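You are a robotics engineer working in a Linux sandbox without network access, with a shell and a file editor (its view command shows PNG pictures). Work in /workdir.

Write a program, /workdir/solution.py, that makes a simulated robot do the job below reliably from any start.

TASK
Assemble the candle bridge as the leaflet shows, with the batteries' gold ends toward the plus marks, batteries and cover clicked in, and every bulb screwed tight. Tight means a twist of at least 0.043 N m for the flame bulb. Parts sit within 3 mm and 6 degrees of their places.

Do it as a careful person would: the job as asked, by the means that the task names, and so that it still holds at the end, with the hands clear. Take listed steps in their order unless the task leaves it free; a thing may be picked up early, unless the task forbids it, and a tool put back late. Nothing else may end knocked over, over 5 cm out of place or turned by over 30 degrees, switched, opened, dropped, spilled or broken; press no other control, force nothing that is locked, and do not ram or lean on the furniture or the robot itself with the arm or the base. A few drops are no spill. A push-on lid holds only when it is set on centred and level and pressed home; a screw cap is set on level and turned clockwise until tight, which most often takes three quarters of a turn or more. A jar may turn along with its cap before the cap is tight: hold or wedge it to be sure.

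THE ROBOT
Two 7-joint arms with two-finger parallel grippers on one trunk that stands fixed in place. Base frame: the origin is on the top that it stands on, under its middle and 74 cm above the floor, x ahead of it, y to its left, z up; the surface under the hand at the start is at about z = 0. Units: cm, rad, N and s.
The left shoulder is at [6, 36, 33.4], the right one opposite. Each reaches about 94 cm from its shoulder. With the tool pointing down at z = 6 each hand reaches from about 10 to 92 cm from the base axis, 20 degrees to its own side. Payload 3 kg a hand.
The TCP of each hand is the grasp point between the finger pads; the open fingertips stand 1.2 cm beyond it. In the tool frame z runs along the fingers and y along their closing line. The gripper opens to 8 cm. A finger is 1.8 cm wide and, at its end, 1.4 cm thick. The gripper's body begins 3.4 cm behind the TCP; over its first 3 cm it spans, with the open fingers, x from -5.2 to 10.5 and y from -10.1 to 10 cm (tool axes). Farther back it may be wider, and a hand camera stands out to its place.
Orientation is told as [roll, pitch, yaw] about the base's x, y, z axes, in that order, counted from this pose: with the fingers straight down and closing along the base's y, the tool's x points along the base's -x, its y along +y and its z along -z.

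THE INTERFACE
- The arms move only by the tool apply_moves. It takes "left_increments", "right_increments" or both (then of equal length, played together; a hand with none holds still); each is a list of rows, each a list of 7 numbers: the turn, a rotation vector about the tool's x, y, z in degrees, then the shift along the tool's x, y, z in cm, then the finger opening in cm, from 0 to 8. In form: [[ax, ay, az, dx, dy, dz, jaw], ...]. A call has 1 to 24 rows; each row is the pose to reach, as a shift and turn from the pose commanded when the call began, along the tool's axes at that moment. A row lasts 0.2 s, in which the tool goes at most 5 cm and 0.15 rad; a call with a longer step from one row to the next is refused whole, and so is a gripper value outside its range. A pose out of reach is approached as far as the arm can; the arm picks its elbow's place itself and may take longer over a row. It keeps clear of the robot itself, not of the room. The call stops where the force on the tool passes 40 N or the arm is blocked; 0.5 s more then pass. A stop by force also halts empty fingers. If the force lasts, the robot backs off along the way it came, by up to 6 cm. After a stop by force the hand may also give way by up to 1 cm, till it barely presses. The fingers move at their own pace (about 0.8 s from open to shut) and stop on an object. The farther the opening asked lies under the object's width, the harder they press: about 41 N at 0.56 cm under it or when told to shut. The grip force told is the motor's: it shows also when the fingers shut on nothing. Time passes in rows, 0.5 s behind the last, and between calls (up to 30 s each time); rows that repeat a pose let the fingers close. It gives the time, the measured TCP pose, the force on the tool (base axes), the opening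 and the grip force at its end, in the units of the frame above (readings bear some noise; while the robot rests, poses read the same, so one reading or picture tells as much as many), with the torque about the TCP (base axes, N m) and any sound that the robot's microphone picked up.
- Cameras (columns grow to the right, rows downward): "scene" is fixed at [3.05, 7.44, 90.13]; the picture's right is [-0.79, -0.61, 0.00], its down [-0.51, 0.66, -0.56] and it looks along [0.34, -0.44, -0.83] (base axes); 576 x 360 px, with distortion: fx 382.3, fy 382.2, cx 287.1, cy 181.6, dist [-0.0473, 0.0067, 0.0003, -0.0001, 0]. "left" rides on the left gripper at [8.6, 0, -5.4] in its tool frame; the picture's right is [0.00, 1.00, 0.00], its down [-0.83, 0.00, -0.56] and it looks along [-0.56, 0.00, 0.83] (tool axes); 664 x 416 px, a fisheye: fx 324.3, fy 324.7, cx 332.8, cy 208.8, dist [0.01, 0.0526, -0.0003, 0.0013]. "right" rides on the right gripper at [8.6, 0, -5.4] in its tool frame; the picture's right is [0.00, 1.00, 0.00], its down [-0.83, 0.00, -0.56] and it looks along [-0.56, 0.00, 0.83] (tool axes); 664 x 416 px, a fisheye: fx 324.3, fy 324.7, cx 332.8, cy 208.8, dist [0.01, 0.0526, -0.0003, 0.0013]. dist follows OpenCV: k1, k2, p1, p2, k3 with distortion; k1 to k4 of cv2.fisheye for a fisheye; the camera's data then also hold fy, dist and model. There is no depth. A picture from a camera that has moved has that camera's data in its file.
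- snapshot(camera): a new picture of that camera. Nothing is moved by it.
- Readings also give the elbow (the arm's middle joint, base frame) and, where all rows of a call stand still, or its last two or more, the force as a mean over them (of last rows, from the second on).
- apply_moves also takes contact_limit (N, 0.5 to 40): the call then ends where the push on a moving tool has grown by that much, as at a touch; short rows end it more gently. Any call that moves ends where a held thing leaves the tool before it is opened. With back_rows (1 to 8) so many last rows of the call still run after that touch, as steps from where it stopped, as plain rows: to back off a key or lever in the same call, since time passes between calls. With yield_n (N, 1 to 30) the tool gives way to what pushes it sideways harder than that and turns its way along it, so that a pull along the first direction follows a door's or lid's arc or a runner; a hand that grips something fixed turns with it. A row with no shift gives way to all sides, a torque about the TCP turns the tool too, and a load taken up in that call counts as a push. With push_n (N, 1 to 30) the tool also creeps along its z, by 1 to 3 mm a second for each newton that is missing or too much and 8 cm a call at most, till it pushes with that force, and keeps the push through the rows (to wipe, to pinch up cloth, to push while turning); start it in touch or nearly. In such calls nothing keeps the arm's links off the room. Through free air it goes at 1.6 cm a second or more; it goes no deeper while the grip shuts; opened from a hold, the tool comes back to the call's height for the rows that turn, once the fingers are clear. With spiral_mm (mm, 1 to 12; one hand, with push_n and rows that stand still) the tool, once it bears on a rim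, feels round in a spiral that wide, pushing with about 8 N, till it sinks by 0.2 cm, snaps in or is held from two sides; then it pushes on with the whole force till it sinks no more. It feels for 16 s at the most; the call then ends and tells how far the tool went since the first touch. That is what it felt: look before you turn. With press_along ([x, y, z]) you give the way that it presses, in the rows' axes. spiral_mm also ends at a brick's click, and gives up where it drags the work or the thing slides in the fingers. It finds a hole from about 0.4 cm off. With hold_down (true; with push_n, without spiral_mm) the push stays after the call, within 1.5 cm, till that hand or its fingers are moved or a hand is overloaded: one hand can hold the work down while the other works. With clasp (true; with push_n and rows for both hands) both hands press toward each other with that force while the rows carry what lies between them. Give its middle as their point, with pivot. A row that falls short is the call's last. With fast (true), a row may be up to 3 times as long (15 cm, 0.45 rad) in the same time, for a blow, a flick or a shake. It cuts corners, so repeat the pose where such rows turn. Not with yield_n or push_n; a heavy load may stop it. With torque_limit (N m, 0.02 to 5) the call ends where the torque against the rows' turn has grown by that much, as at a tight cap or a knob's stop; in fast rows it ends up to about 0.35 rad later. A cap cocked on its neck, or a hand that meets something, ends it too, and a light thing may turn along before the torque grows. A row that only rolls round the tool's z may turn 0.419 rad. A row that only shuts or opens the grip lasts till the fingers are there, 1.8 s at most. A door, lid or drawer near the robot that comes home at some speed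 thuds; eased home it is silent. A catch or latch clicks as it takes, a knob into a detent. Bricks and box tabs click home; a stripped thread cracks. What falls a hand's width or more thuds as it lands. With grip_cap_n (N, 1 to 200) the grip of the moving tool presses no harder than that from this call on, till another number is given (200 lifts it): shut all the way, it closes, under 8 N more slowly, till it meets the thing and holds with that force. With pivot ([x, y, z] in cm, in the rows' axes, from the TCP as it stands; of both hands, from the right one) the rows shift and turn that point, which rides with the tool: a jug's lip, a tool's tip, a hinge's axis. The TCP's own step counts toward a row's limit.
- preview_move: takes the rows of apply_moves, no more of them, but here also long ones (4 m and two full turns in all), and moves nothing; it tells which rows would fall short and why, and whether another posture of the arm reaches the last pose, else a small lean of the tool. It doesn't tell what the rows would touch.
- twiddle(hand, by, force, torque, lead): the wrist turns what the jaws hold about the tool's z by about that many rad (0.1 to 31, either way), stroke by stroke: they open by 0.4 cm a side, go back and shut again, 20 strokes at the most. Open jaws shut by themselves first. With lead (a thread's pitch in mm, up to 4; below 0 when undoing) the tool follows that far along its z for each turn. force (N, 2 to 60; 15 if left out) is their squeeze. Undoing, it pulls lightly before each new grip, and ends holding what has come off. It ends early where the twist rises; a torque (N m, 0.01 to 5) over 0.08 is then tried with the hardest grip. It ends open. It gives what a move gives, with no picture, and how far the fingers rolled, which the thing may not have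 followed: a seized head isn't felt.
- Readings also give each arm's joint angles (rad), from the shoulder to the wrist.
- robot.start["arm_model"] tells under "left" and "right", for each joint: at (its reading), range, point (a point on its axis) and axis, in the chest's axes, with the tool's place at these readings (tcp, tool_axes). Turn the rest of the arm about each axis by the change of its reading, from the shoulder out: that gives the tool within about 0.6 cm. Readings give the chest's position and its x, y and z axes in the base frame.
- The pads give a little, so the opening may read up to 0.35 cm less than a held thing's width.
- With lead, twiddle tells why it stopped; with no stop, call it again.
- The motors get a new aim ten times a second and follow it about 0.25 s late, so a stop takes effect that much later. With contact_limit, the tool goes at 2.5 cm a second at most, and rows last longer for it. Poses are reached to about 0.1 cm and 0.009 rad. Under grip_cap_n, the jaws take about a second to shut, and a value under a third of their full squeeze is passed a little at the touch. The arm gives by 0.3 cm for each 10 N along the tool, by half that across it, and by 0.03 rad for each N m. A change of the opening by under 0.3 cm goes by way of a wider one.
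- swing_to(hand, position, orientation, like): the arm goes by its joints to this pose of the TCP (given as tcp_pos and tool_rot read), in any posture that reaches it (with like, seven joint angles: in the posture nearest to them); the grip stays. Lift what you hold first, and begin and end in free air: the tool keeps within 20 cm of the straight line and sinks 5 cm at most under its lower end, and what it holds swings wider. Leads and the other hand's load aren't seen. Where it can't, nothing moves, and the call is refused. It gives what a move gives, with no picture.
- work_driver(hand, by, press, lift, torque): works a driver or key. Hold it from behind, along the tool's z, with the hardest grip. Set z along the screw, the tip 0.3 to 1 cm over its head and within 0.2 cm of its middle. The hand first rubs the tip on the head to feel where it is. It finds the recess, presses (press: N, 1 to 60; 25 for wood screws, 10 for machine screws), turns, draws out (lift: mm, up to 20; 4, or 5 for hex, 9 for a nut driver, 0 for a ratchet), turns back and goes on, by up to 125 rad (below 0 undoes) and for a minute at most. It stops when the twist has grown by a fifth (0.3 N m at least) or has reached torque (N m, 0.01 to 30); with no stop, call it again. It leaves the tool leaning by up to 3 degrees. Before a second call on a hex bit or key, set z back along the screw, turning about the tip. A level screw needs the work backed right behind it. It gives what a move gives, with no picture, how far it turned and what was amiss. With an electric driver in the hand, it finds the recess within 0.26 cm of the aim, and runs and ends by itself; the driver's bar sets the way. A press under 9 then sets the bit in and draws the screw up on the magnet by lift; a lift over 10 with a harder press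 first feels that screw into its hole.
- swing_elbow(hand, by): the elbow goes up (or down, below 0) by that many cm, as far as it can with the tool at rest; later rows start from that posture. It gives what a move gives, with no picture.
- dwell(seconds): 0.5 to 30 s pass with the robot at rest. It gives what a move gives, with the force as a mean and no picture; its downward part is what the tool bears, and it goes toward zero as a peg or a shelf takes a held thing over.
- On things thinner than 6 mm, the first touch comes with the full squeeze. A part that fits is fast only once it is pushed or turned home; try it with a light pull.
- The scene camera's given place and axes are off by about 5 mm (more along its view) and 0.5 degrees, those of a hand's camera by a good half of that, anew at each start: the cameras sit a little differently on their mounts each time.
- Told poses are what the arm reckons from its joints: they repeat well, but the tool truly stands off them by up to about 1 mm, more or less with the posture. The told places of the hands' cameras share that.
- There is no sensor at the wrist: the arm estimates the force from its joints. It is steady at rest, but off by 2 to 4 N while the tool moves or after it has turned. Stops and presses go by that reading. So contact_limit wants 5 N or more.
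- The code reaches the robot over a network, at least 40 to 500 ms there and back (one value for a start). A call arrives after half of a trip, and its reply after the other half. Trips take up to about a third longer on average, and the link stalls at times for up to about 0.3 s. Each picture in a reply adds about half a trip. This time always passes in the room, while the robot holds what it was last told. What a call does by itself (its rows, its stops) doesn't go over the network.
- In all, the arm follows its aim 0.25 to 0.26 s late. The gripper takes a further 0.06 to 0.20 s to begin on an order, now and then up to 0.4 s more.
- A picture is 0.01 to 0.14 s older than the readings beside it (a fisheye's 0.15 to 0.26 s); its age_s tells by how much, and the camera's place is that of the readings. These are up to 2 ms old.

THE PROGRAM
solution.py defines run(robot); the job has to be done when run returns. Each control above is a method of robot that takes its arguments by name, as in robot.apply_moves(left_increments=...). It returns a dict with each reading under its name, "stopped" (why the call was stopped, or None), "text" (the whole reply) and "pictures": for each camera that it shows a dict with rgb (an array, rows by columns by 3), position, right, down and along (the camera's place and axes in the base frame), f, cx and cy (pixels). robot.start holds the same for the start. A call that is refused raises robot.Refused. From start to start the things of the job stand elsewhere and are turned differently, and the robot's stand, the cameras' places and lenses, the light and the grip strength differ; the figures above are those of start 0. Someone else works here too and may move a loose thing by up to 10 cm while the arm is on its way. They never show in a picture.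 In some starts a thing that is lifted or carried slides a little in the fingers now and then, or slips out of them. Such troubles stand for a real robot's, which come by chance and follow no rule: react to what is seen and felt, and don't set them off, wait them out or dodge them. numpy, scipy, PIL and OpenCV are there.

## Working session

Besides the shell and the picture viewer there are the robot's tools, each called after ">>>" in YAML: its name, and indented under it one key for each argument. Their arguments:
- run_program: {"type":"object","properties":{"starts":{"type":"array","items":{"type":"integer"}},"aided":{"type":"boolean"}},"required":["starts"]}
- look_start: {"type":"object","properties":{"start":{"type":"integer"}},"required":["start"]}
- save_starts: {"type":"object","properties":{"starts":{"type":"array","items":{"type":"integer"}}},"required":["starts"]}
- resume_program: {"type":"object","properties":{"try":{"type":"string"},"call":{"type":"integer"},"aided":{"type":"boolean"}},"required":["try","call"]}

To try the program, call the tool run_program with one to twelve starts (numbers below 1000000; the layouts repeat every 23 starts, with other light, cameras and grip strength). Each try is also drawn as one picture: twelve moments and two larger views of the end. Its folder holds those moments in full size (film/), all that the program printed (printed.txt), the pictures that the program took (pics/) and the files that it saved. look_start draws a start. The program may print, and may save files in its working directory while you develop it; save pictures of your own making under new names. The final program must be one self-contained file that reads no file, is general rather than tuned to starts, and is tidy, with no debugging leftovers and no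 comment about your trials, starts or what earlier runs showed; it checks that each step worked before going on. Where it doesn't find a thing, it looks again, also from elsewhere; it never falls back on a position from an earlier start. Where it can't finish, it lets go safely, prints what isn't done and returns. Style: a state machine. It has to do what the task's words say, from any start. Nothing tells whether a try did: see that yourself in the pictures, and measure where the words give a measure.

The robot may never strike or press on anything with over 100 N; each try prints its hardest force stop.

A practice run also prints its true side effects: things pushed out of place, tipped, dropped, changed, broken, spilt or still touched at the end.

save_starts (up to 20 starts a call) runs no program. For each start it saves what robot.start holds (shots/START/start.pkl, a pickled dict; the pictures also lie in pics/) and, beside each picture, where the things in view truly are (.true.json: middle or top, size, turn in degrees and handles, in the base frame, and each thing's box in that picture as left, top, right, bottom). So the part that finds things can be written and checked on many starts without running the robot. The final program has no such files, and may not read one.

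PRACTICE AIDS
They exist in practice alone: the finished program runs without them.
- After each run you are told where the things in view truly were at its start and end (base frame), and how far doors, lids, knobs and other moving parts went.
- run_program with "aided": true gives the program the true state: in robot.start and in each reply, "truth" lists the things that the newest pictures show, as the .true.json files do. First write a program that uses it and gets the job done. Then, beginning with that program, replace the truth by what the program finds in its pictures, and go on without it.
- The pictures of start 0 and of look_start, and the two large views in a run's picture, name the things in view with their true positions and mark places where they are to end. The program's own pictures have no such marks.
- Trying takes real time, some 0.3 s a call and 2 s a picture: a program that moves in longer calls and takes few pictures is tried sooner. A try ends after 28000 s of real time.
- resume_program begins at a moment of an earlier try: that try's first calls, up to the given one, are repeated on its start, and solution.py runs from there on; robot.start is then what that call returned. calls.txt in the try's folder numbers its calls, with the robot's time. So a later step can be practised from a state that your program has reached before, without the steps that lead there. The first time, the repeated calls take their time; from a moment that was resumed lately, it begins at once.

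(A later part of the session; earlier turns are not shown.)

>>> run_program:
  starts: [100,104,106,108,109,110,114,115,103,96]
  aided: true

```text
start 100: the program ran to its end; ended at 1061 s after 724 calls; force stops 0; side effects: none; picture: runs/027_start100/film.png
truly, at the start (base frame, cm): candle bridge middle [22.1, -19.7, 7.4], turned -5.0 degrees; drip ring middle [24.3, 16.8, 0.6], turned 14.0 degrees; drip ring middle [56.6, 10.5, 0.6], turned 53.0 degrees; candle sleeve middle [50.7, -14.0, 2.9], turned -51.0 degrees; drip ring middle [28.1, -3.0, 0.6], turned 110.0 degrees; candle sleeve middle [50.8, -24.7, 2.9], turned -16.0 degrees; drip ring middle [54.8, 18.5, 0.6], turned 94.0 degrees; candle sleeve middle [57.5, 13.8, 2.9], turned -52.0 degrees; drip ring middle [40.5, -4.4, 0.6], turned -174.0 degrees; candle sleeve middle [60.1, 7.0, 1.0], turned 48.0 degrees; flame bulb middle [58.1, -51.0, 2.6], turned 143.0 degrees; flame bulb middle [55.7, -46.5, 2.6], turned -64.0 degrees; flame bulb middle [38.9, -32.9, 2.6], turned 175.0 degrees; flame bulb middle [47.7, -56.6, 2.6], turned 165.0 degrees; flame bulb middle [45.0, -16.8, 2.6], turned -23.0 degrees; battery middle [31.7, -33.5, 1.3], turned -15.0 degrees
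truly, at the end (base frame, cm): candle bridge middle [22.1, -19.2, 7.4], turned -4.0 degrees; drip ring middle [28.3, -16.1, 6.2], turned 97.0 degrees; candle sleeve middle [28.3, -16.1, 9.6], turned 117.0 degrees; drip ring middle [22.4, -15.8, 8.4], turned 65.0 degrees; candle sleeve middle [34.4, -16.5, 7.4], turned 84.0 degrees; drip ring middle [34.3, -16.6, 4.0], turned -175.0 degrees; candle sleeve middle [16.4, -15.3, 9.6], turned -135.0 degrees; drip ring middle [16.4, -15.4, 6.2], turned -162.0 degrees; candle sleeve middle [10.4, -14.9, 7.4], turned -9.0 degrees; drip ring middle [10.4, -14.9, 4.0], turned 171.0 degrees; candle sleeve middle [22.4, -15.8, 11.8], turned 72.0 degrees; flame bulb middle [58.1, -51.0, 2.6], turned 143.0 degrees; flame bulb middle [55.7, -46.5, 2.6], turned -64.0 degrees; flame bulb middle [10.4, -14.9, 12.6], turned 144.0 degrees; flame bulb middle [47.7, -56.6, 2.6], turned 165.0 degrees; flame bulb middle [45.0, -16.8, 2.6], turned -23.0 degrees
press: stopped in row 1 (right hand): the arm was blocked (arm near the robot's body); the commanded pose is now the measured one
done: battery at -3 cm
done: battery at +3 cm
look: a pose is out of reach
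look: a pose is out of reach
look: a pose is out of reach
look: a pose is out of reach
done: cover at +0 cm
done: drip ring at -12 cm
done: drip ring at +12 cm
done: drip ring at -6 cm
carry: stopped (left hand): the held thing left the tool; the commanded pose is now the measured one
done: drip ring at +6 cm
done: drip ring at +0 cm
done: sleeve at -12 cm
done: sleeve at +12 cm
carry: a pose is out of reach
done: sleeve at -6 cm
done: sleeve at +6 cm
done: sleeve at +0 cm
carry: a pose is out of reach
screw: no hand gets to the bulb at -12 cm
screw: no hand gets to the bulb at -12 cm
screw: no hand gets to the bulb at -12 cm
screw: no hand gets to the bulb at -12 cm
screw: no hand gets to the bulb at -12 cm
screw: no hand gets to the bulb at -12 cm
screw: no hand gets to the bulb at -12 cm
screw: no hand gets to the bulb at -12 cm
screw: no hand gets to the bulb at -12 cm
screw: no hand gets to the bulb at -12 cm
screw: no hand gets to the bulb at -12 cm
screw: no hand gets to the bulb at -12 cm
screw: no hand gets to the bulb at -12 cm
screw: no hand gets to the bulb at -12 cm
screw: no hand gets to the bulb at -12 cm
screw: no hand gets to the bulb at -12 cm
screw: no hand gets to the bulb at -12 cm
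screw: no hand gets to the bulb at -12 cm
screw: no hand gets to the bulb at -12 cm
screw: no hand gets to the bulb at -12 cm
screw: no hand gets to the bulb at -12 cm
screw: no hand gets to the bulb at -12 cm
not done: bulb at -12 cm, bulb at +12 cm, bulb at -6 cm, bulb at +6 cm, bulb at +0 cm

start 104: the program ran to its end; ended at 1412 s after 899 calls; force stops 2, the hardest at 40 N; side effects: none; picture: runs/027_start104/film.png
truly, at the start (base frame, cm): candle bridge middle [24.9, -22.4, 7.4], turned -79.0 degrees; candle sleeve middle [12.2, -15.7, 2.9], turned 16.0 degrees; drip ring middle [58.8, 12.7, 0.6], turned 97.0 degrees; candle sleeve middle [42.8, -22.0, 2.9], turned -95.0 degrees; drip ring middle [-1.5, -10.1, 0.6], turned -86.0 degrees; candle sleeve middle [48.6, 4.9, 2.9], turned 144.0 degrees; drip ring middle [50.8, 7.5, 0.6], turned -7.0 degrees; candle sleeve middle [25.4, 12.1, 2.9], turned 137.0 degrees; drip ring middle [42.1, -12.5, 0.6], turned -48.0 degrees; candle sleeve middle [37.6, 7.7, 2.9], turned -156.0 degrees; flame bulb middle [37.8, -19.1, 2.6], turned -155.0 degrees; flame bulb middle [40.2, -35.3, 2.6], turned 16.0 degrees; flame bulb middle [11.7, -47.4, 2.6], turned 176.0 degrees; flame bulb middle [12.2, -54.4, 2.6], turned 27.0 degrees; battery middle [45.1, -29.4, 1.3], turned 86.0 degrees; battery middle [18.4, -65.2, 1.3], turned 141.0 degrees
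truly, at the end (base frame, cm): candle bridge middle [24.9, -22.3, 7.4], turned -79.0 degrees; drip ring middle [28.3, -21.7, 8.4], turned -172.0 degrees; candle sleeve middle [28.3, -21.7, 11.8], turned -53.0 degrees; drip ring middle [27.1, -15.8, 6.2], turned 35.0 degrees; candle sleeve middle [27.2, -15.7, 9.6], turned -49.0 degrees; drip ring middle [29.5, -27.5, 6.2], turned 53.0 degrees; candle sleeve middle [30.7, -33.4, 7.4], turned -97.0 degrees; drip ring middle [30.6, -33.5, 4.0], turned -82.0 degrees; candle sleeve middle [29.4, -27.5, 9.6], turned -148.0 degrees; drip ring middle [26.0, -9.9, 4.0], turned -138.0 degrees; candle sleeve middle [26.0, -9.8, 7.4], turned -171.0 degrees; flame bulb middle [26.0, -9.9, 12.0], turned 164.0 degrees; flame bulb middle [30.7, -33.4, 12.6], turned 61.0 degrees; flame bulb middle [9.1, -20.4, 2.6], turned -61.0 degrees; flame bulb middle [11.7, -47.4, 2.6], turned 176.0 degrees; flame bulb middle [12.2, -54.4, 2.6], turned 27.0 degrees
pick: stopped in row 4 (right hand): the held thing left the tool; the commanded pose is now the measured one
done: battery at -3 cm
look: a pose is out of reach
insert: stopped in row 2 (right hand): the arm was blocked (arm near the robot's body); the commanded pose is now the measured one
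done: battery at +3 cm
insert: stopped in row 3 (right hand): the force on the tool passed its limit at 40 N (the readings are from after the stop); the commanded pose is now the measured one
insert: stopped in row 2 (right hand): the force on the tool passed its limit at 40 N (the readings are from after the stop); the commanded pose is now the measured one
press: the cover at +0 cm did not click in
press: the cover at +0 cm did not click in
press: the cover at +0 cm did not click in
press: the cover at +0 cm did not click in
done: cover at +0 cm
done: drip ring at -12 cm
pick: the fingers closed to 0.0 cm at the drip ring
done: drip ring at +12 cm
done: drip ring at -6 cm
done: drip ring at +6 cm
done: drip ring at +0 cm
done: sleeve at -12 cm
done: sleeve at +12 cm
done: sleeve at -6 cm
done: sleeve at +6 cm
done: sleeve at +0 cm
done: bulb at -12 cm
screw: no hand gets to the bulb at +12 cm
screw: no hand gets to the bulb at +12 cm
screw: no hand gets to the bulb at +12 cm
screw: no hand gets to the bulb at +12 cm
screw: no hand gets to the bulb at +12 cm
screw: no hand gets to the bulb at +12 cm
screw: no hand gets to the bulb at +12 cm
screw: no hand gets to the bulb at +12 cm
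screw: no hand gets to the bulb at +12 cm
screw: no hand gets to the bulb at +12 cm
screw: no hand gets to the bulb at +12 cm
screw: no hand gets to the bulb at +12 cm
screw: no hand gets to the bulb at +12 cm
screw: no hand gets to the bulb at +12 cm
screw: no hand gets to the bulb at +12 cm
screw: no hand gets to the bulb at +12 cm
screw: no hand gets to the bulb at +12 cm
screw: no hand gets to the bulb at +12 cm
screw: no hand gets to the bulb at +12 cm
screw: no hand gets to the bulb at +12 cm
not done: bulb at +12 cm, bulb at -6 cm, bulb at +6 cm, bulb at +0 cm

start 106: the program ran to its end; ended at 2003 s after 927 calls; force stops 1, the hardest at 40 N; side effects: none; picture: runs/027_start106/film.png
truly, at the start (base frame, cm): candle bridge middle [31.9, -8.8, 7.4], turned -93.0 degrees; drip ring middle [16.6, 20.1, 0.6], turned -176.0 degrees; candle sleeve middle [42.9, -15.5, 2.9], turned -34.0 degrees; drip ring middle [52.8, 21.2, 0.6], turned 156.0 degrees; candle sleeve middle [35.2, 29.2, 2.9], turned -154.0 degrees; drip ring middle [43.2, 0.6, 0.6], turned -77.0 degrees; candle sleeve middle [50.0, 24.3, 1.0], turned 91.0 degrees; drip ring middle [44.2, 24.8, 0.6], turned -107.0 degrees; candle sleeve middle [22.1, 7.8, 1.0], turned 0.0 degrees; drip ring middle [51.2, 3.1, 0.6], turned 103.0 degrees; candle sleeve middle [20.3, 21.1, 2.9], turned -22.0 degrees; flame bulb middle [15.8, 2.6, 2.6], turned -23.0 degrees; flame bulb middle [35.1, -46.3, 2.6], turned 70.0 degrees; flame bulb middle [18.2, -5.4, 2.6], turned -149.0 degrees; flame bulb middle [44.7, -22.6, 2.6], turned -177.0 degrees; flame bulb middle [21.1, -12.0, 2.6], turned 101.0 degrees
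truly, at the end (base frame, cm): candle bridge middle [32.3, -8.9, 7.4], turned -93.0 degrees; drip ring middle [35.8, -9.1, 8.4], turned 54.0 degrees; candle sleeve middle [35.3, -21.1, 7.4], turned -90.0 degrees; drip ring middle [36.1, -3.1, 6.2], turned -27.0 degrees; candle sleeve middle [36.3, 3.0, 7.4], turned -140.0 degrees; drip ring middle [35.6, -15.1, 6.2], turned -136.0 degrees; candle sleeve middle [35.5, -15.1, 9.6], turned -83.0 degrees; drip ring middle [35.3, -21.0, 4.0], turned -65.0 degrees; candle sleeve middle [35.8, -9.1, 11.8], turned 125.0 degrees; drip ring middle [36.3, 2.9, 4.0], turned -128.0 degrees; candle sleeve middle [36.1, -3.1, 9.6], turned -93.0 degrees; flame bulb middle [36.1, -3.1, 14.2], turned 110.0 degrees; flame bulb middle [35.8, -9.1, 16.4], turned -12.0 degrees; flame bulb middle [35.6, -15.1, 14.2], turned 111.0 degrees; flame bulb middle [36.4, 2.9, 12.0], turned -66.0 degrees; flame bulb middle [35.3, -21.1, 12.0], turned 104.0 degrees
align: stopped in row 2 (left hand): the force on the tool passed its limit at 40 N (the readings are from after the stop); the commanded pose is now the measured one
done: battery at -3 cm
done: battery at +3 cm
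done: cover at +0 cm
done: drip ring at -12 cm
done: drip ring at +12 cm
done: drip ring at -6 cm
pick: stopped in row 4 (left hand): the held thing left the tool; the commanded pose is now the measured one
done: drip ring at +6 cm
done: drip ring at +0 cm
done: sleeve at -12 cm
done: sleeve at +12 cm
look: a pose is out of reach
pick: stopped in row 4 (right hand): the held thing left the tool; the commanded pose is now the measured one
done: sleeve at -6 cm
done: sleeve at +6 cm
done: sleeve at +0 cm
done: bulb at -12 cm
done: bulb at +12 cm
done: bulb at -6 cm
done: bulb at +6 cm
done: bulb at +0 cm
the candle bridge is assembled

start 108: the program ran to its end; ended at 642 s after 429 calls; force stops 2, the hardest at 40 N; side effects: none; picture: runs/027_start108/film.png
truly, at the start (base frame, cm): candle bridge middle [26.9, -29.5, 7.4], turned 98.0 degrees; drip ring middle [7.1, -20.1, 0.6], turned -156.0 degrees; candle sleeve middle [44.2, 1.3, 2.9], turned -85.0 degrees; drip ring middle [9.6, -5.7, 0.6], turned -42.0 degrees; candle sleeve middle [16.3, -1.4, 2.9], turned -35.0 degrees; drip ring middle [39.5, -20.4, 0.6], turned 99.0 degrees; candle sleeve middle [15.3, -23.0, 2.9], turned -21.0 degrees; drip ring middle [29.4, 1.2, 0.6], turned 91.0 degrees; candle sleeve middle [28.5, -9.4, 2.9], turned -144.0 degrees; drip ring middle [66.1, -0.8, 0.6], turned -66.0 degrees; candle sleeve middle [65.3, 0.2, 4.0], turned -137.0 degrees; flame bulb middle [16.2, -54.4, 2.6], turned 94.0 degrees; flame bulb middle [22.8, -59.7, 2.6], turned 36.0 degrees; flame bulb middle [38.6, -32.2, 2.6], turned -80.0 degrees; flame bulb middle [60.3, -61.5, 2.6], turned 76.0 degrees; flame bulb middle [42.5, -43.3, 2.6], turned -112.0 degrees
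truly, at the end (base frame, cm): candle bridge middle [26.4, -29.5, 7.4], turned 99.0 degrees; drip ring middle [7.1, -20.1, 0.6], turned -156.0 degrees; candle sleeve middle [44.2, 1.3, 2.9], turned -85.0 degrees; drip ring middle [9.6, -5.7, 0.6], turned -42.0 degrees; candle sleeve middle [16.3, -1.4, 2.9], turned -35.0 degrees; drip ring middle [21.0, -18.2, 4.0], turned -6.0 degrees; candle sleeve middle [15.3, -23.0, 2.9], turned -21.0 degrees; drip ring middle [24.9, -41.9, 4.0], turned 15.0 degrees; candle sleeve middle [28.5, -9.4, 2.9], turned -144.0 degrees; drip ring middle [66.1, -0.8, 0.6], turned -66.0 degrees; candle sleeve middle [65.3, 0.2, 4.0], turned -137.0 degrees; flame bulb middle [16.2, -54.4, 2.6], turned 94.0 degrees; flame bulb middle [22.8, -59.7, 2.6], turned 36.0 degrees; flame bulb middle [38.6, -32.2, 2.6], turned -80.0 degrees; flame bulb middle [60.3, -61.5, 2.6], turned 76.0 degrees; flame bulb middle [42.5, -43.3, 2.6], turned -112.0 degrees
done: battery at -3 cm
done: battery at +3 cm
insert: stopped in row 3 (right hand): the force on the tool passed its limit at 40 N (the readings are from after the stop); the commanded pose is now the measured one
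done: cover at +0 cm
done: drip ring at -12 cm
done: drip ring at +12 cm
look: a pose is out of reach
look: a pose is out of reach
look: a pose is out of reach
look: a pose is out of reach
look: a pose is out of reach
look: a pose is out of reach
look: a pose is out of reach
look: a pose is out of reach
look: a pose is out of reach
look: a pose is out of reach
look: a pose is out of reach
look: a pose is out of reach
look: a pose is out of reach
look: a pose is out of reach
look: a pose is out of reach
look: a pose is out of reach
look: a pose is out of reach
look: a pose is out of reach
look: a pose is out of reach
look: a pose is out of reach
look: a pose is out of reach
look: a pose is out of reach
look: a pose is out of reach
look: a pose is out of reach
look: a pose is out of reach
look: a pose is out of reach
look: a pose is out of reach
look: a pose is out of reach
look: a pose is out of reach
not done: drip ring at -6 cm, drip ring at +6 cm, drip ring at +0 cm, sleeve at -12 cm, sleeve at +12 cm, sleeve at -6 cm, sleeve at +6 cm, sleeve at +0 cm, bulb at -12 cm, bulb at +12 cm, bulb at -6 cm, bulb at +6 cm, bulb at +0 cm

start 109: the program ran to its end; ended at 1152 s after 741 calls; force stops 0; side effects: none; picture: runs/027_start109/film.png
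truly, at the start (base frame, cm): candle bridge middle [35.6, -18.9, 7.4], turned -86.0 degrees; drip ring middle [23.6, 12.4, 0.6], turned 92.0 degrees; candle sleeve middle [49.6, 14.1, 2.9], turned -174.0 degrees; drip ring middle [45.6, 12.8, 0.6], turned -83.0 degrees; candle sleeve middle [64.7, 13.9, 4.0], turned 144.0 degrees; drip ring middle [64.1, 13.8, 0.6], turned -140.0 degrees; candle sleeve middle [51.2, 11.6, 1.0], turned 86.0 degrees; drip ring middle [33.4, 18.8, 0.6], turned -109.0 degrees; candle sleeve middle [35.7, 13.2, 2.9], turned 16.0 degrees; drip ring middle [48.1, -8.0, 0.6], turned 57.0 degrees; candle sleeve middle [22.4, 18.9, 2.9], turned -1.0 degrees; flame bulb middle [35.3, -59.2, 2.6], turned 78.0 degrees; flame bulb middle [19.7, -21.5, 2.6], turned -110.0 degrees; flame bulb middle [57.7, -43.9, 2.6], turned -36.0 degrees; flame bulb middle [47.7, -21.8, 2.6], turned -32.0 degrees; flame bulb middle [55.0, -48.2, 3.4], turned 40.0 degrees
truly, at the end (base frame, cm): candle bridge middle [35.9, -18.9, 7.4], turned -86.0 degrees; drip ring middle [29.1, 11.2, 1.9], turned -84.0 degrees; candle sleeve middle [49.6, 14.1, 2.9], turned -174.0 degrees; drip ring middle [40.3, -30.7, 4.0], turned -7.0 degrees; candle sleeve middle [14.1, -4.0, 2.9], turned -52.0 degrees; drip ring middle [39.8, -24.7, 6.2], turned -172.0 degrees; candle sleeve middle [51.2, 11.6, 1.0], turned 86.0 degrees; drip ring middle [38.7, -6.7, 4.0], turned 162.0 degrees; candle sleeve middle [35.7, 13.2, 2.9], turned 16.0 degrees; drip ring middle [39.0, -12.6, 6.2], turned -159.0 degrees; candle sleeve middle [22.4, 18.9, 2.9], turned -1.0 degrees; flame bulb middle [35.3, -59.2, 2.6], turned 78.0 degrees; flame bulb middle [19.7, -21.5, 2.6], turned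 -110.0 degrees; flame bulb middle [57.7, -43.9, 2.6], turned -36.0 degrees; flame bulb middle [47.7, -21.8, 2.6], turned -32.0 degrees; flame bulb middle [11.9, 8.0, 2.6], turned -109.0 degrees
done: battery at -3 cm
carry: a pose is out of reach
carry: a pose is out of reach
carry: a pose is out of reach
carry: a pose is out of reach
carry: a pose is out of reach
carry: a pose is out of reach
carry: a pose is out of reach
carry: a pose is out of reach
carry: a pose is out of reach
carry: a pose is out of reach
carry: a pose is out of reach
carry: a pose is out of reach
carry: a pose is out of reach
carry: a pose is out of reach
carry: a pose is out of reach
carry: a pose is out of reach
carry: a pose is out of reach
done: battery at +3 cm
done: cover at +0 cm
carry: stopped (right hand): the held thing left the tool; the commanded pose is now the measured one
done: drip ring at -12 cm
done: drip ring at +12 cm
done: drip ring at -6 cm
no way to the drip ring at +6 cm yet
done: drip ring at +6 cm
no way to the drip ring at +0 cm yet
no way to the drip ring at +0 cm yet
no way to the drip ring at +0 cm yet
no way to the drip ring at +0 cm yet
not done: drip ring at +0 cm, sleeve at -12 cm, sleeve at +12 cm, sleeve at -6 cm, sleeve at +6 cm, sleeve at +0 cm, bulb at -12 cm, bulb at +12 cm, bulb at -6 cm, bulb at +6 cm, bulb at +0 cm

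start 110: the program ran to its end; ended at 631 s after 376 calls; force stops 0; side effects: none; picture: runs/027_start110/film.png
truly, at the start (base frame, cm): candle bridge middle [20.2, -57.7, 7.4], turned -176.0 degrees; drip ring middle [39.5, -44.2, 0.6], turned 55.0 degrees; candle sleeve middle [37.7, -20.8, 2.9], turned -29.0 degrees; drip ring middle [22.0, -36.7, 0.6], turned 152.0 degrees; candle sleeve middle [27.8, -21.1, 2.9], turned -179.0 degrees; drip ring middle [63.9, -20.3, 0.6], turned 132.0 degrees; candle sleeve middle [45.0, -14.2, 4.0], turned -141.0 degrees; drip ring middle [33.8, -21.0, 0.6], turned -165.0 degrees; candle sleeve middle [19.7, -33.3, 2.9], turned 36.0 degrees; drip ring middle [44.7, -14.9, 0.6], turned -98.0 degrees; candle sleeve middle [45.9, -39.0, 2.9], turned 112.0 degrees; flame bulb middle [8.3, -68.8, 2.6], turned 40.0 degrees; flame bulb middle [12.6, -70.3, 2.6], turned -176.0 degrees; flame bulb middle [63.5, -82.0, 2.6], turned -65.0 degrees; flame bulb middle [44.0, -58.2, 2.6], turned 82.0 degrees; flame bulb middle [39.1, -88.1, 2.6], turned 46.0 degrees
truly, at the end (base frame, cm): candle bridge middle [20.2, -57.7, 7.4], turned -176.0 degrees; drip ring middle [39.5, -44.2, 0.6], turned 55.0 degrees; candle sleeve middle [37.7, -20.8, 2.9], turned -29.0 degrees; drip ring middle [22.0, -36.7, 0.6], turned 152.0 degrees; candle sleeve middle [27.8, -21.1, 2.9], turned -179.0 degrees; drip ring middle [63.9, -20.3, 0.6], turned 132.0 degrees; candle sleeve middle [56.1, -14.1, 2.9], turned -35.0 degrees; drip ring middle [33.8, -21.0, 0.6], turned -165.0 degrees; candle sleeve middle [19.7, -33.3, 2.9], turned 36.0 degrees; drip ring middle [44.7, -14.9, 0.6], turned -98.0 degrees; candle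 sleeve middle [45.9, -39.0, 2.9], turned 112.0 degrees; flame bulb middle [8.3, -68.8, 2.6], turned 40.0 degrees; flame bulb middle [12.6, -70.3, 2.6], turned -176.0 degrees; flame bulb middle [63.5, -82.0, 2.6], turned -65.0 degrees; flame bulb middle [44.0, -58.2, 2.6], turned 82.0 degrees; flame bulb middle [39.1, -88.1, 2.6], turned 46.0 degrees
done: battery at -3 cm
done: battery at +3 cm
align: the bridge is not to be seen at its place
press: the cover at +0 cm did not click in
the cover at +0 cm is not on its seat
no way to the cover at +0 cm yet
no way to the cover at +0 cm yet
no way to the cover at +0 cm yet
no way to the cover at +0 cm yet
no way to the cover at +0 cm yet
not done: cover at +0 cm, drip ring at -12 cm, drip ring at +12 cm, drip ring at -6 cm, drip ring at +6 cm, drip ring at +0 cm, sleeve at -12 cm, sleeve at +12 cm, sleeve at -6 cm, sleeve at +6 cm, sleeve at +0 cm, bulb at -12 cm, bulb at +12 cm, bulb at -6 cm, bulb at +6 cm, bulb at +0 cm

start 114: the program ran to its end; ended at 646 s after 275 calls; force stops 0; side effects: none; picture: runs/027_start114/film.png
truly, at the start (base frame, cm): candle bridge middle [33.3, -28.5, 7.4], turned -90.0 degrees; drip ring middle [12.0, 0.4, 0.6], turned -142.0 degrees; candle sleeve middle [43.7, 6.3, 2.9], turned -153.0 degrees; drip ring middle [23.0, 3.8, 0.6], turned 8.0 degrees; candle sleeve middle [44.9, -11.5, 2.9], turned -29.0 degrees; drip ring middle [22.2, -20.3, 0.6], turned -15.0 degrees; candle sleeve middle [16.9, 3.8, 2.9], turned -118.0 degrees; drip ring middle [39.2, 2.9, 0.6], turned -54.0 degrees; candle sleeve middle [49.3, 5.0, 2.9], turned -27.0 degrees; drip ring middle [48.2, -13.9, 0.6], turned 113.0 degrees; candle sleeve middle [24.9, 9.9, 2.9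], turned 88.0 degrees; flame bulb middle [12.5, -23.6, 2.6], turned 35.0 degrees; flame bulb middle [18.8, -16.4, 2.6], turned -147.0 degrees; flame bulb middle [35.5, -57.7, 2.6], turned 85.0 degrees; flame bulb middle [23.3, -27.6, 2.6], turned -143.0 degrees; flame bulb middle [60.3, -65.2, 2.6], turned -20.0 degrees
truly, at the end (base frame, cm): candle bridge middle [33.3, -28.5, 7.4], turned -90.0 degrees; drip ring middle [12.0, 0.4, 0.6], turned -142.0 degrees; candle sleeve middle [43.7, 6.3, 2.9], turned -153.0 degrees; drip ring middle [23.0, 3.8, 0.6], turned 8.0 degrees; candle sleeve middle [44.9, -11.5, 2.9], turned -29.0 degrees; drip ring middle [22.2, -20.3, 0.6], turned -15.0 degrees; candle sleeve middle [16.9, 3.8, 2.9], turned -118.0 degrees; drip ring middle [39.2, 2.9, 0.6], turned -54.0 degrees; candle sleeve middle [49.3, 5.0, 2.9], turned -27.0 degrees; drip ring middle [48.2, -13.9, 0.6], turned 113.0 degrees; candle sleeve middle [24.9, 9.9, 2.9], turned 88.0 degrees; flame bulb middle [12.5, -23.6, 2.6], turned 35.0 degrees; flame bulb middle [18.8, -16.4, 2.6], turned -147.0 degrees; flame bulb middle [35.5, -57.7, 2.6], turned 85.0 degrees; flame bulb middle [23.3, -27.6, 2.6], turned -143.0 degrees; flame bulb middle [60.3, -65.2, 2.6], turned -20.0 degrees
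done: battery at -3 cm
not done: battery at +3 cm, cover at +0 cm, drip ring at -12 cm, drip ring at +12 cm, drip ring at -6 cm, drip ring at +6 cm, drip ring at +0 cm, sleeve at -12 cm, sleeve at +12 cm, sleeve at -6 cm, sleeve at +6 cm, sleeve at +0 cm, bulb at -12 cm, bulb at +12 cm, bulb at -6 cm, bulb at +6 cm, bulb at +0 cm

start 115: the program ran to its end; ended at 1346 s after 1154 calls; force stops 0; side effects: none; picture: runs/027_start115/film.png
truly, at the start (base frame, cm): candle bridge middle [32.7, -46.1, 7.4], turned -25.0 degrees; drip ring middle [22.4, -18.3, 0.6], turned -45.0 degrees; candle sleeve middle [17.8, -24.1, 2.9], turned -177.0 degrees; drip ring middle [58.8, -11.9, 0.6], turned -32.0 degrees; candle sleeve middle [26.4, -13.4, 1.0], turned -24.0 degrees; drip ring middle [32.1, -15.6, 0.6], turned 96.0 degrees; candle sleeve middle [41.8, -30.3, 2.9], turned 148.0 degrees; drip ring middle [42.7, -14.9, 0.6], turned 26.0 degrees; candle sleeve middle [65.1, -19.2, 1.0], turned -40.0 degrees; drip ring middle [68.4, -14.3, 0.6], turned 75.0 degrees; candle sleeve middle [49.0, -13.5, 1.0], turned -96.0 degrees; flame bulb middle [45.3, -62.0, 2.6], turned 53.0 degrees; flame bulb middle [27.0, -63.0, 2.6], turned 63.0 degrees; flame bulb middle [30.2, -89.0, 2.6], turned 119.0 degrees; flame bulb middle [50.8, -64.4, 2.6], turned 25.0 degrees; flame bulb middle [36.0, -78.6, 2.6], turned 0.0 degrees
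truly, at the end (base frame, cm): candle bridge middle [32.9, -45.6, 7.4], turned -24.0 degrees; drip ring middle [34.3, -42.3, 8.4], turned -145.0 degrees; candle sleeve middle [45.3, -47.3, 7.4], turned 123.0 degrees; drip ring middle [23.4, -37.5, 4.0], turned 88.0 degrees; candle sleeve middle [39.8, -44.8, 9.6], turned 68.0 degrees; drip ring middle [28.9, -39.9, 6.2], turned 78.0 degrees; candle sleeve middle [23.3, -37.4, 7.4], turned 88.0 degrees; drip ring middle [45.2, -47.4, 4.0], turned -38.0 degrees; candle sleeve middle [34.3, -42.3, 11.8], turned -98.0 degrees; drip ring middle [39.8, -44.9, 6.2], turned -143.0 degrees; candle sleeve middle [28.8, -39.8, 9.6], turned 127.0 degrees; flame bulb middle [45.3, -62.0, 2.6], turned 53.0 degrees; flame bulb middle [27.0, -63.0, 2.6], turned 63.0 degrees; flame bulb middle [30.2, -89.0, 2.6], turned 119.0 degrees; flame bulb middle [50.8, -64.4, 2.6], turned 25.0 degrees; flame bulb middle [23.4, -37.4, 12.6], turned -120.0 degrees
done: battery at -3 cm
done: battery at +3 cm
done: cover at +0 cm
insert: the drip ring does not go onto its place
carry: the arm does not get into the posture
insert: the drip ring does not go onto its place
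carry: the arm does not get into the posture
carry: the arm does not get into the posture
insert: the drip ring does not go onto its place
carry: a pose is out of reach
done: drip ring at -12 cm
done: drip ring at +12 cm
done: drip ring at -6 cm
done: drip ring at +6 cm
done: drip ring at +0 cm
done: sleeve at -12 cm
pick: the hand met something on its way to the sleeve
pick: the hand met something on its way to the sleeve
pick: the hand met something on its way to the sleeve
pick: the hand met something on its way to the sleeve
done: sleeve at +12 cm
done: sleeve at -6 cm
done: sleeve at +6 cm
done: sleeve at +0 cm
align: the bridge is not to be seen at its place
screw: no hand gets to the bulb at -12 cm
screw: no hand gets to the bulb at -12 cm
screw: no hand gets to the bulb at -12 cm
screw: no hand gets to the bulb at -12 cm
screw: no hand gets to the bulb at -12 cm
check: the bridge is not to be seen at its place
screw: no hand gets to the bulb at -12 cm
check: the bridge is not to be seen at its place
screw: no hand gets to the bulb at -12 cm
screw: no hand gets to the bulb at -12 cm
check: the bridge is not to be seen at its place
screw: no hand gets to the bulb at -12 cm
screw: no hand gets to the bulb at -12 cm
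check: the bridge is not to be seen at its place
screw: no hand gets to the bulb at -12 cm
screw: no hand gets to the bulb at -12 cm
check: the bridge is not to be seen at its place
not done: bulb at -12 cm, bulb at +12 cm, bulb at -6 cm, bulb at +6 cm, bulb at +0 cm

start 103: the program ran to its end; ended at 1992 s after 808 calls; force stops 0; side effects: none; picture: runs/027_start103/film.png
truly, at the start (base frame, cm): candle bridge middle [33.8, 3.2, 7.4], turned -88.0 degrees; candle sleeve middle [24.7, 39.1, 2.9], turned -160.0 degrees; drip ring middle [17.4, 19.6, 0.6], turned -63.0 degrees; candle sleeve middle [34.3, 39.1, 2.9], turned -108.0 degrees; drip ring middle [41.7, 35.6, 0.6], turned -165.0 degrees; candle sleeve middle [61.1, 30.2, 2.9], turned 101.0 degrees; drip ring middle [63.4, 28.1, 0.6], turned -30.0 degrees; candle sleeve middle [54.4, 40.5, 2.9], turned -59.0 degrees; drip ring middle [33.1, 32.1, 0.6], turned 40.0 degrees; candle sleeve middle [49.7, 31.2, 2.9], turned -111.0 degrees; flame bulb middle [50.2, -11.2, 2.6], turned 151.0 degrees; flame bulb middle [29.4, -27.3, 1.0], turned -175.0 degrees; flame bulb middle [19.7, -36.5, 2.6], turned 78.0 degrees; flame bulb middle [49.7, 8.0, 2.6], turned -114.0 degrees; flame bulb middle [49.2, -4.9, 2.6], turned 48.0 degrees; battery middle [26.6, -31.4, 1.3], turned -137.0 degrees
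truly, at the end (base frame, cm): candle bridge middle [34.0, 3.2, 7.4], turned -88.0 degrees; drip ring middle [37.7, -2.6, 6.2], turned -83.0 degrees; candle sleeve middle [37.4, 3.4, 11.8], turned 142.0 degrees; drip ring middle [37.2, 9.3, 6.2], turned -144.0 degrees; candle sleeve middle [37.7, -2.6, 9.6], turned -93.0 degrees; drip ring middle [37.9, -8.6, 4.0], turned -60.0 degrees; candle sleeve middle [37.3, 9.4, 9.6], turned -125.0 degrees; drip ring middle [37.4, 3.4, 8.4], turned 142.0 degrees; candle sleeve middle [37.0, 15.4, 7.4], turned -149.0 degrees; drip ring middle [37.0, 15.4, 4.0], turned -20.0 degrees; candle sleeve middle [37.9, -8.6, 7.4], turned -171.0 degrees; flame bulb middle [37.9, -8.6, 12.0], turned 169.0 degrees; flame bulb middle [37.7, -2.6, 14.2], turned 90.0 degrees; flame bulb middle [37.5, 3.4, 16.4], turned 95.0 degrees; flame bulb middle [37.0, 15.4, 12.0], turned -48.0 degrees; flame bulb middle [37.3, 9.4, 14.2], turned -97.0 degrees
done: battery at -3 cm
done: battery at +3 cm
done: cover at +0 cm
done: drip ring at -12 cm
done: drip ring at +12 cm
done: drip ring at -6 cm
done: drip ring at +6 cm
done: drip ring at +0 cm
done: sleeve at -12 cm
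done: sleeve at +12 cm
done: sleeve at -6 cm
done: sleeve at +6 cm
done: sleeve at +0 cm
done: bulb at -12 cm
done: bulb at +12 cm
done: bulb at -6 cm
done: bulb at +6 cm
done: bulb at +0 cm
the candle bridge is assembled

start 96: the program ran to its end; ended at 1241 s after 625 calls; force stops 0; side effects: none; picture: runs/027_start96/film.png
truly, at the start (base frame, cm): candle bridge middle [33.3, 1.5, 7.4], turned -90.0 degrees; drip ring middle [26.5, 34.7, 0.6], turned -70.0 degrees; candle sleeve middle [34.0, 37.6, 2.9], turned 63.0 degrees; drip ring middle [46.9, 9.5, 0.6], turned 98.0 degrees; candle sleeve middle [14.4, 20.7, 2.9], turned -151.0 degrees; drip ring middle [57.6, 42.2, 0.6], turned -28.0 degrees; candle sleeve middle [25.6, 35.3, 4.0], turned 132.0 degrees; candle sleeve middle [23.1, 0.1, 2.9], turned -77.0 degrees; drip ring middle [49.0, 31.3, 0.6], turned 39.0 degrees; candle sleeve middle [47.2, 5.8, 2.9], turned -157.0 degrees; flame bulb middle [43.7, -1.0, 2.6], turned -105.0 degrees; flame bulb middle [27.1, -35.7, 2.6], turned 21.0 degrees; flame bulb middle [35.8, -32.6, 2.6], turned 144.0 degrees; flame bulb middle [28.4, -26.1, 2.6], turned 102.0 degrees; flame bulb middle [50.0, -8.6, 2.6], turned 130.0 degrees; battery middle [64.5, -28.3, 1.3], turned -161.0 degrees
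truly, at the end (base frame, cm): candle bridge middle [33.8, 1.5, 7.4], turned -89.0 degrees; drip ring middle [37.4, -4.5, 6.2], turned -99.0 degrees; candle sleeve middle [34.0, 37.6, 2.9], turned 63.0 degrees; drip ring middle [37.2, 7.6, 6.2], turned 68.0 degrees; candle sleeve middle [12.1, 4.1, 2.9], turned -136.0 degrees; drip ring middle [37.1, 13.5, 4.0], turned -89.0 degrees; candle sleeve middle [31.5, -15.2, 2.1], turned 36.0 degrees; drip ring middle [8.8, 23.1, 0.6], turned -104.0 degrees; candle sleeve middle [23.1, 0.1, 2.9], turned -77.0 degrees; drip ring middle [37.6, -10.5, 4.0], turned 40.0 degrees; flame bulb middle [43.7, -1.0, 2.6], turned -105.0 degrees; flame bulb middle [27.1, -35.7, 2.6], turned 21.0 degrees; flame bulb middle [35.8, -32.6, 2.6], turned 144.0 degrees; flame bulb middle [28.4, -26.1, 2.6], turned 102.0 degrees; flame bulb middle [50.0, -8.6, 2.6], turned 130.0 degrees; battery cover middle [30.2, 1.4, 2.8], turned -89.0 degrees
done: battery at -3 cm
done: battery at +3 cm
look: a pose is out of reach
done: cover at +0 cm
done: drip ring at -12 cm
done: drip ring at +12 cm
done: drip ring at -6 cm
pick: the hand met something on its way to the sleeve
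look: the arm does not get into the posture
done: drip ring at +6 cm
pick: the hand met something on its way to the sleeve
no way to the drip ring at +0 cm yet
no way to the drip ring at +0 cm yet
no way to the drip ring at +0 cm yet
no way to the drip ring at +0 cm yet
no way to the drip ring at +0 cm yet
not done: drip ring at +0 cm, sleeve at -12 cm, sleeve at +12 cm, sleeve at -6 cm, sleeve at +6 cm, sleeve at +0 cm, bulb at -12 cm, bulb at +12 cm, bulb at -6 cm, bulb at +6 cm, bulb at +0 cm
```

```bash
cd /workdir; python3 dev/st.py 027 | grep -v "^027" ; for s in 96 100 103 104 106 108 109 110 114 115; do grep "cpu=" runs/027_start$s/dbg.txt | tail -1; done; cat dev/lg.sh
```

```text
('CHECK', 'battery') 39 [0.36 0.36 0.36 0.36] 0.51
('CHECK', 'bulb') 68 [0.24 0.24 0.25 0.26] 0.45
('CHECK', 'cover') 24 [0.09 0.25 0.32 0.52] 0.62
('CHECK', 'drip ring') 35 [0.34 0.38 0.38 0.39] 0.49
('CHECK', 'sleeve') 25 [0.33 0.36 0.36 0.37] 0.5
('LOOK', 'battery') 65 [0.   0.   0.11 0.12] 0.47
('LOOK', 'bulb') 30 [0.31 0.33 0.42 0.43] 0.58
('LOOK', 'cover') 29 [0.   0.36 0.39 0.55] 0.68
('LOOK', 'drip ring') 84 [0.   0.02 0.04 0.21] 0.54
('LOOK', 'sleeve') 75 [0.15 0.18 0.19 0.21] 0.59
('RELEASE', 'battery') 6 [0.25 0.33 0.4  0.41] 0.4
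('RELEASE', 'bulb') 1 [0.44] 0.44
('RELEASE', 'cover') 3 [0.73 0.77 0.86] 0.77
('RELEASE', 'drip ring') 1 [0.55] 0.55
('RELEASE', 'sleeve') 4 [0.34 0.36 0.52 0.53] 0.44
('SURVEY', 'battery') 7 [0. 0. 0. 0.] 0.0
('SURVEY', 'bulb') 1 [0.] 0.0
('SURVEY', 'cover') 5 [0.01 0.01 0.07 0.08] 0.07
('SURVEY', 'drip ring') 16 [-0. -0. -0. -0.] 0.0
('SURVEY', 'sleeve') 1 [-0.] 0.0
('bridge', 'battery') 87 [0.56 0.58 0.59 0.59] 0.72
('bridge', 'bulb') 115 [0. 0. 0. 0.] 0.74
('bridge', 'cover') 64 [0.11 0.18 0.26 0.41] 0.64
('bridge', 'drip ring') 167 [0.54 0.59 0.59 0.6 ] 0.73
('bridge', 'sleeve') 76 [0.57 0.6  0.61 0.62] 0.76
('held', 'battery') 78 [0.06 0.06 0.07 0.08] 0.28 [0.63 0.65 0.65 0.66] 0.77
('held', 'bulb') 45 [0.05 0.1  0.12 0.17] 0.35 [0.42 0.47 0.5  0.51] 0.59
('held', 'cover') 54 [0.18 0.21 0.22 0.23] 0.55 [0.34 0.39 0.42 0.44] 0.78
('held', 'drip ring') 168 [0.11 0.13 0.13 0.13] 0.31 [0.46 0.46 0.48 0.48] 0.64
('held', 'sleeve') 75 [0.12 0.15 0.17 0.22] 0.47 [0.45 0.47 0.47 0.47] 0.58
FINISH drip ring at +0 cm cpu=187/340
FINISH bulb at -12 cm cpu=129/327
FINISH  cpu=80/330
FINISH bulb at +12 cm cpu=172/330
FINISH  cpu=110/338
FINISH drip ring at -6 cm cpu=216/305
FINISH drip ring at +0 cm cpu=120/358
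FINISH cover at +0 cm cpu=122/325
FINISH battery at +3 cm cpu=146/305
FINISH bulb at -12 cm cpu=153/348
#!/bin/bash
# lg.sh RUN 'start-regex' [nlines] [width] : log from the first match on, surveys shortened
awk -v pat="$2" '$0~pat{f=1} f' /workdir/runs/$1/dbg.txt | awk '/^SURVEY/{s=1;print;next} /^[A-Z]/{s=0} {if(!s||$0!~/^ #/)print}' | sed 's/ g=[0-9.]*//; s/, /,/g; s/ cpu=.*//' | cut -c1-${4:-150} | head -${3:-60}
```

```bash
cd /workdir; grep -n -B5 "TROUBLE a pose is out" runs/027_start108/dbg.txt | head -40 | cut -c1-330; echo; grep -n -B5 "TROUBLE a pose is out" runs/027_start109/dbg.txt | head -20 | cut -c1-330
```

```text
332-   right cost=4.0 drip ring at [9.7, -5.7, 0.6] grip=4 seat
333-LOOK drip ring at -6 cm cpu=64/305
334- swing_to REFUSED : it found no way there; nothing moved [20.9, -18.1, 30.0] [1.18, 0.07, 0.13, 2.07, -0.01, 1.0, -2.62]
335- swing_to REFUSED : it found no way there; nothing moved [21.2, -18.5, 23.1] [1.18, 0.17, 0.12, 2.13, -0.04, 0.84, -2.61]
336- #252 apply l t=384 p=[21.11, -18.27, 19.33] r=[0.0, 0.01, 2.35] F=[0.3, -1.3, -0.1] o=4.51 g=0.1  ['left hand out of reach, approached as far as the arm can: row 2 (row 2: the arm would meet the other arm; shor']
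337:  TROUBLE a pose is out of reach
--
342-   right cost=4.0 drip ring at [9.7, -5.7, 0.6] grip=4 seat
343-LOOK drip ring at -6 cm cpu=70/305
344- swing_to REFUSED : it found no way there; nothing moved [21.1, -18.3, 30.0] [1.17, 0.08, 0.13, 2.06, -0.02, 1.0, -2.62]
345- swing_to REFUSED : it found no way there; nothing moved [21.2, -18.6, 24.6] [1.17, 0.15, 0.13, 2.11, -0.03, 0.87, -2.61]
346- #256 apply l t=394 p=[21.12, -18.27, 19.32] r=[0.0, 0.01, 2.35] F=[0.8, -1.4, -0.2] o=5.51 g=0.0  ['left hand out of reach, approached as far as the arm can: row 1 (row 1: the arm would meet the other arm; shor']
347:  TROUBLE a pose is out of reach
--
352-   right cost=4.0 drip ring at [9.7, -5.7, 0.6] grip=4 seat
353-LOOK drip ring at -6 cm cpu=76/305
354- swing_to REFUSED : it found no way there; nothing moved [21.1, -18.3, 30.0] [1.17, 0.08, 0.13, 2.06, -0.02, 1.0, -2.62]
355- swing_to REFUSED : it found no way there; nothing moved [21.2, -18.6, 24.6] [1.17, 0.15, 0.13, 2.11, -0.03, 0.87, -2.61]
356- #260 apply l t=404 p=[21.12, -18.27, 19.32] r=[0.0, 0.01, 2.35] F=[0.7, -1.0, -0.9] o=6.51 g=0.0  ['left hand out of reach, approached as far as the arm can: row 1 (row 1: the arm would meet the other arm; shor']
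357:  TROUBLE a pose is out of reach
--
362-   right cost=4.0 drip ring at [9.7, -5.7, 0.6] grip=4 seat
363-LOOK drip ring at -6 cm cpu=82/305
364- swing_to REFUSED : it found no way there; nothing moved [21.1, -18.3, 30.0] [1.17, 0.08, 0.13, 2.06, -0.02, 1.0, -2.62]
365- swing_to REFUSED : it found no way there; nothing moved [21.2, -18.6, 24.6] [1.17, 0.15, 0.13, 2.11, -0.03, 0.87, -2.61]
366- #264 apply l t=413 p=[21.12, -18.27, 19.31] r=[0.0, 0.01, 2.35] F=[-0.4, -1.2, -0.5] o=7.51 g=0.1  ['left hand out of reach, approached as far as the arm can: row 1 (row 1: the arm would meet the other arm; shor']
367:  TROUBLE a pose is out of reach
--
372-   right cost=4.0 drip ring at [9.7, -5.7, 0.6] grip=4 seat
373-LOOK drip ring at -6 cm cpu=87/305
374- swing_to REFUSED : it found no way there; nothing moved [21.1, -18.3, 30.0] [1.17, 0.08, 0.13, 2.06, -0.02, 1.0, -2.62]
375- swing_to REFUSED : it found no way there; nothing moved [21.2, -18.6, 24.6] [1.17, 0.15, 0.13, 2.11, -0.03, 0.87, -2.61]
376- #268 apply l t=423 p=[21.11, -18.27, 19.31] r=[0.0, 0.01, 2.35] F=[-0.2, -1.2, -0.3] o=8.0 g=0.0  ['left hand out of reach, approached as far as the arm can: row 1 (row 1: the arm would meet the other arm; shor']
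377:  TROUBLE a pose is out of reach
--
382-   right cost=4.0 drip ring at [9.7, -5.7, 0.6] grip=4 seat
383-LOOK drip ring at -6 cm cpu=94/305
384- swing_to REFUSED : it found no way there; nothing moved [21.1, -18.3, 30.0] [1.17, 0.08, 0.13, 2.06, -0.02, 1.0, -2.62]
385- swing_to REFUSED : it found no way there; nothing moved [21.2, -18.6, 24.6] [1.17, 0.15, 0.13, 2.11, -0.03, 0.87, -2.61]
386- #272 apply l t=433 p=[21.11, -18.27, 19.31] r=[0.0, 0.01, 2.35] F=[0.3, -1.1, 0.0] o=8.0 g=0.1  ['left hand out of reach, approached as far as the arm can: row 1 (row 1: the arm would meet the other arm; shor']

102- swing_to REFUSED : it found no way there; nothing moved [32.7, -14.0, 9.4] [-0.69, 0.21, 0.98, 2.91, -1.08, -0.08, 1.13]
103- #84 apply r t=158 p=[32.72, -13.96, 9.44] r=[0.26, -0.14, 0.21] F=[-1.5, -1.3, -0.6] o=4.96 g=19.9  
104- swing_to REFUSED : it found no way there; nothing moved [32.3, -16.8, 8.1] [-0.7, 0.15, 1.03, 2.93, -0.98, 0.04, 1.0]
105- swing_to REFUSED : it found no way there; nothing moved [32.7, -15.2, 8.8] [-0.69, 0.19, 0.98, 2.9, -1.13, -0.02, 1.14]
106- #85 apply r t=159 p=[32.65, -14.26, 9.22] r=[0.24, -0.14, 0.21] F=[-1.7, -0.4, -0.7] o=4.96 g=20.4  ["right hand out of reach, approached as far as the arm can: row 1 (row 1: the arm would meet the robot's body; "]
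107:  TROUBLE a pose is out of reach
--
112- swing_to REFUSED : it found no way there; nothing moved [32.7, -14.2, 19.6] [-1.87, 0.59, 2.29, 3.0, -0.61, 0.42, 0.77]
113- swing_to REFUSED : it found no way there; nothing moved [31.6, -12.5, 12.5] [-1.28, 0.41, 1.62, 2.94, -0.93, 0.19, 1.02]
114- swing_to REFUSED : it found no way there; nothing moved [31.8, -13.2, 10.0] [-0.98, 0.32, 1.29, 2.91, -1.09, 0.07, 1.15]
115- swing_to REFUSED : it found no way there; nothing moved [32.1, -13.7, 9.3] [-0.83, 0.28, 1.12, 2.89, -1.17, 0.01, 1.21]
116- #88 apply r t=164 p=[32.66, -14.24, 9.22] r=[0.24, -0.14, 0.21] F=[-1.9, -0.2, -0.3] o=4.96 g=20.6  ["right hand out of reach, approached as far as the arm can: row 1 (row 1: the arm would meet the robot's body; "]
117:  TROUBLE a pose is out of reach
--
122- swing_to REFUSED : it found no way there; nothing moved [32.7, -14.2, 19.6] [-1.87, 0.59, 2.29, 3.0, -0.61, 0.42, 0.77]
123- swing_to REFUSED : it found no way there; nothing moved [31.6, -12.5, 12.5] [-1.28, 0.41, 1.62, 2.94, -0.93, 0.19, 1.02]
124- swing_to REFUSED : it found no way there; nothing moved [31.8, -13.2, 10.0] [-0.98, 0.32, 1.29, 2.91, -1.09, 0.07, 1.15]
125- swing_to REFUSED : it found no way there; nothing moved [32.1, -13.7, 9.3] [-0.83, 0.28, 1.12, 2.89, -1.17, 0.01, 1.21]
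126- #91 apply r t=169 p=[32.66, -14.24, 9.22] r=[0.24, -0.14, 0.21] F=[-1.7, 0.1, -0.3] o=4.96 g=20.6  ["right hand out of reach, approached as far as the arm can: row 1 (row 1: the arm would meet the robot's body; "]
127:  TROUBLE a pose is out of reach
```

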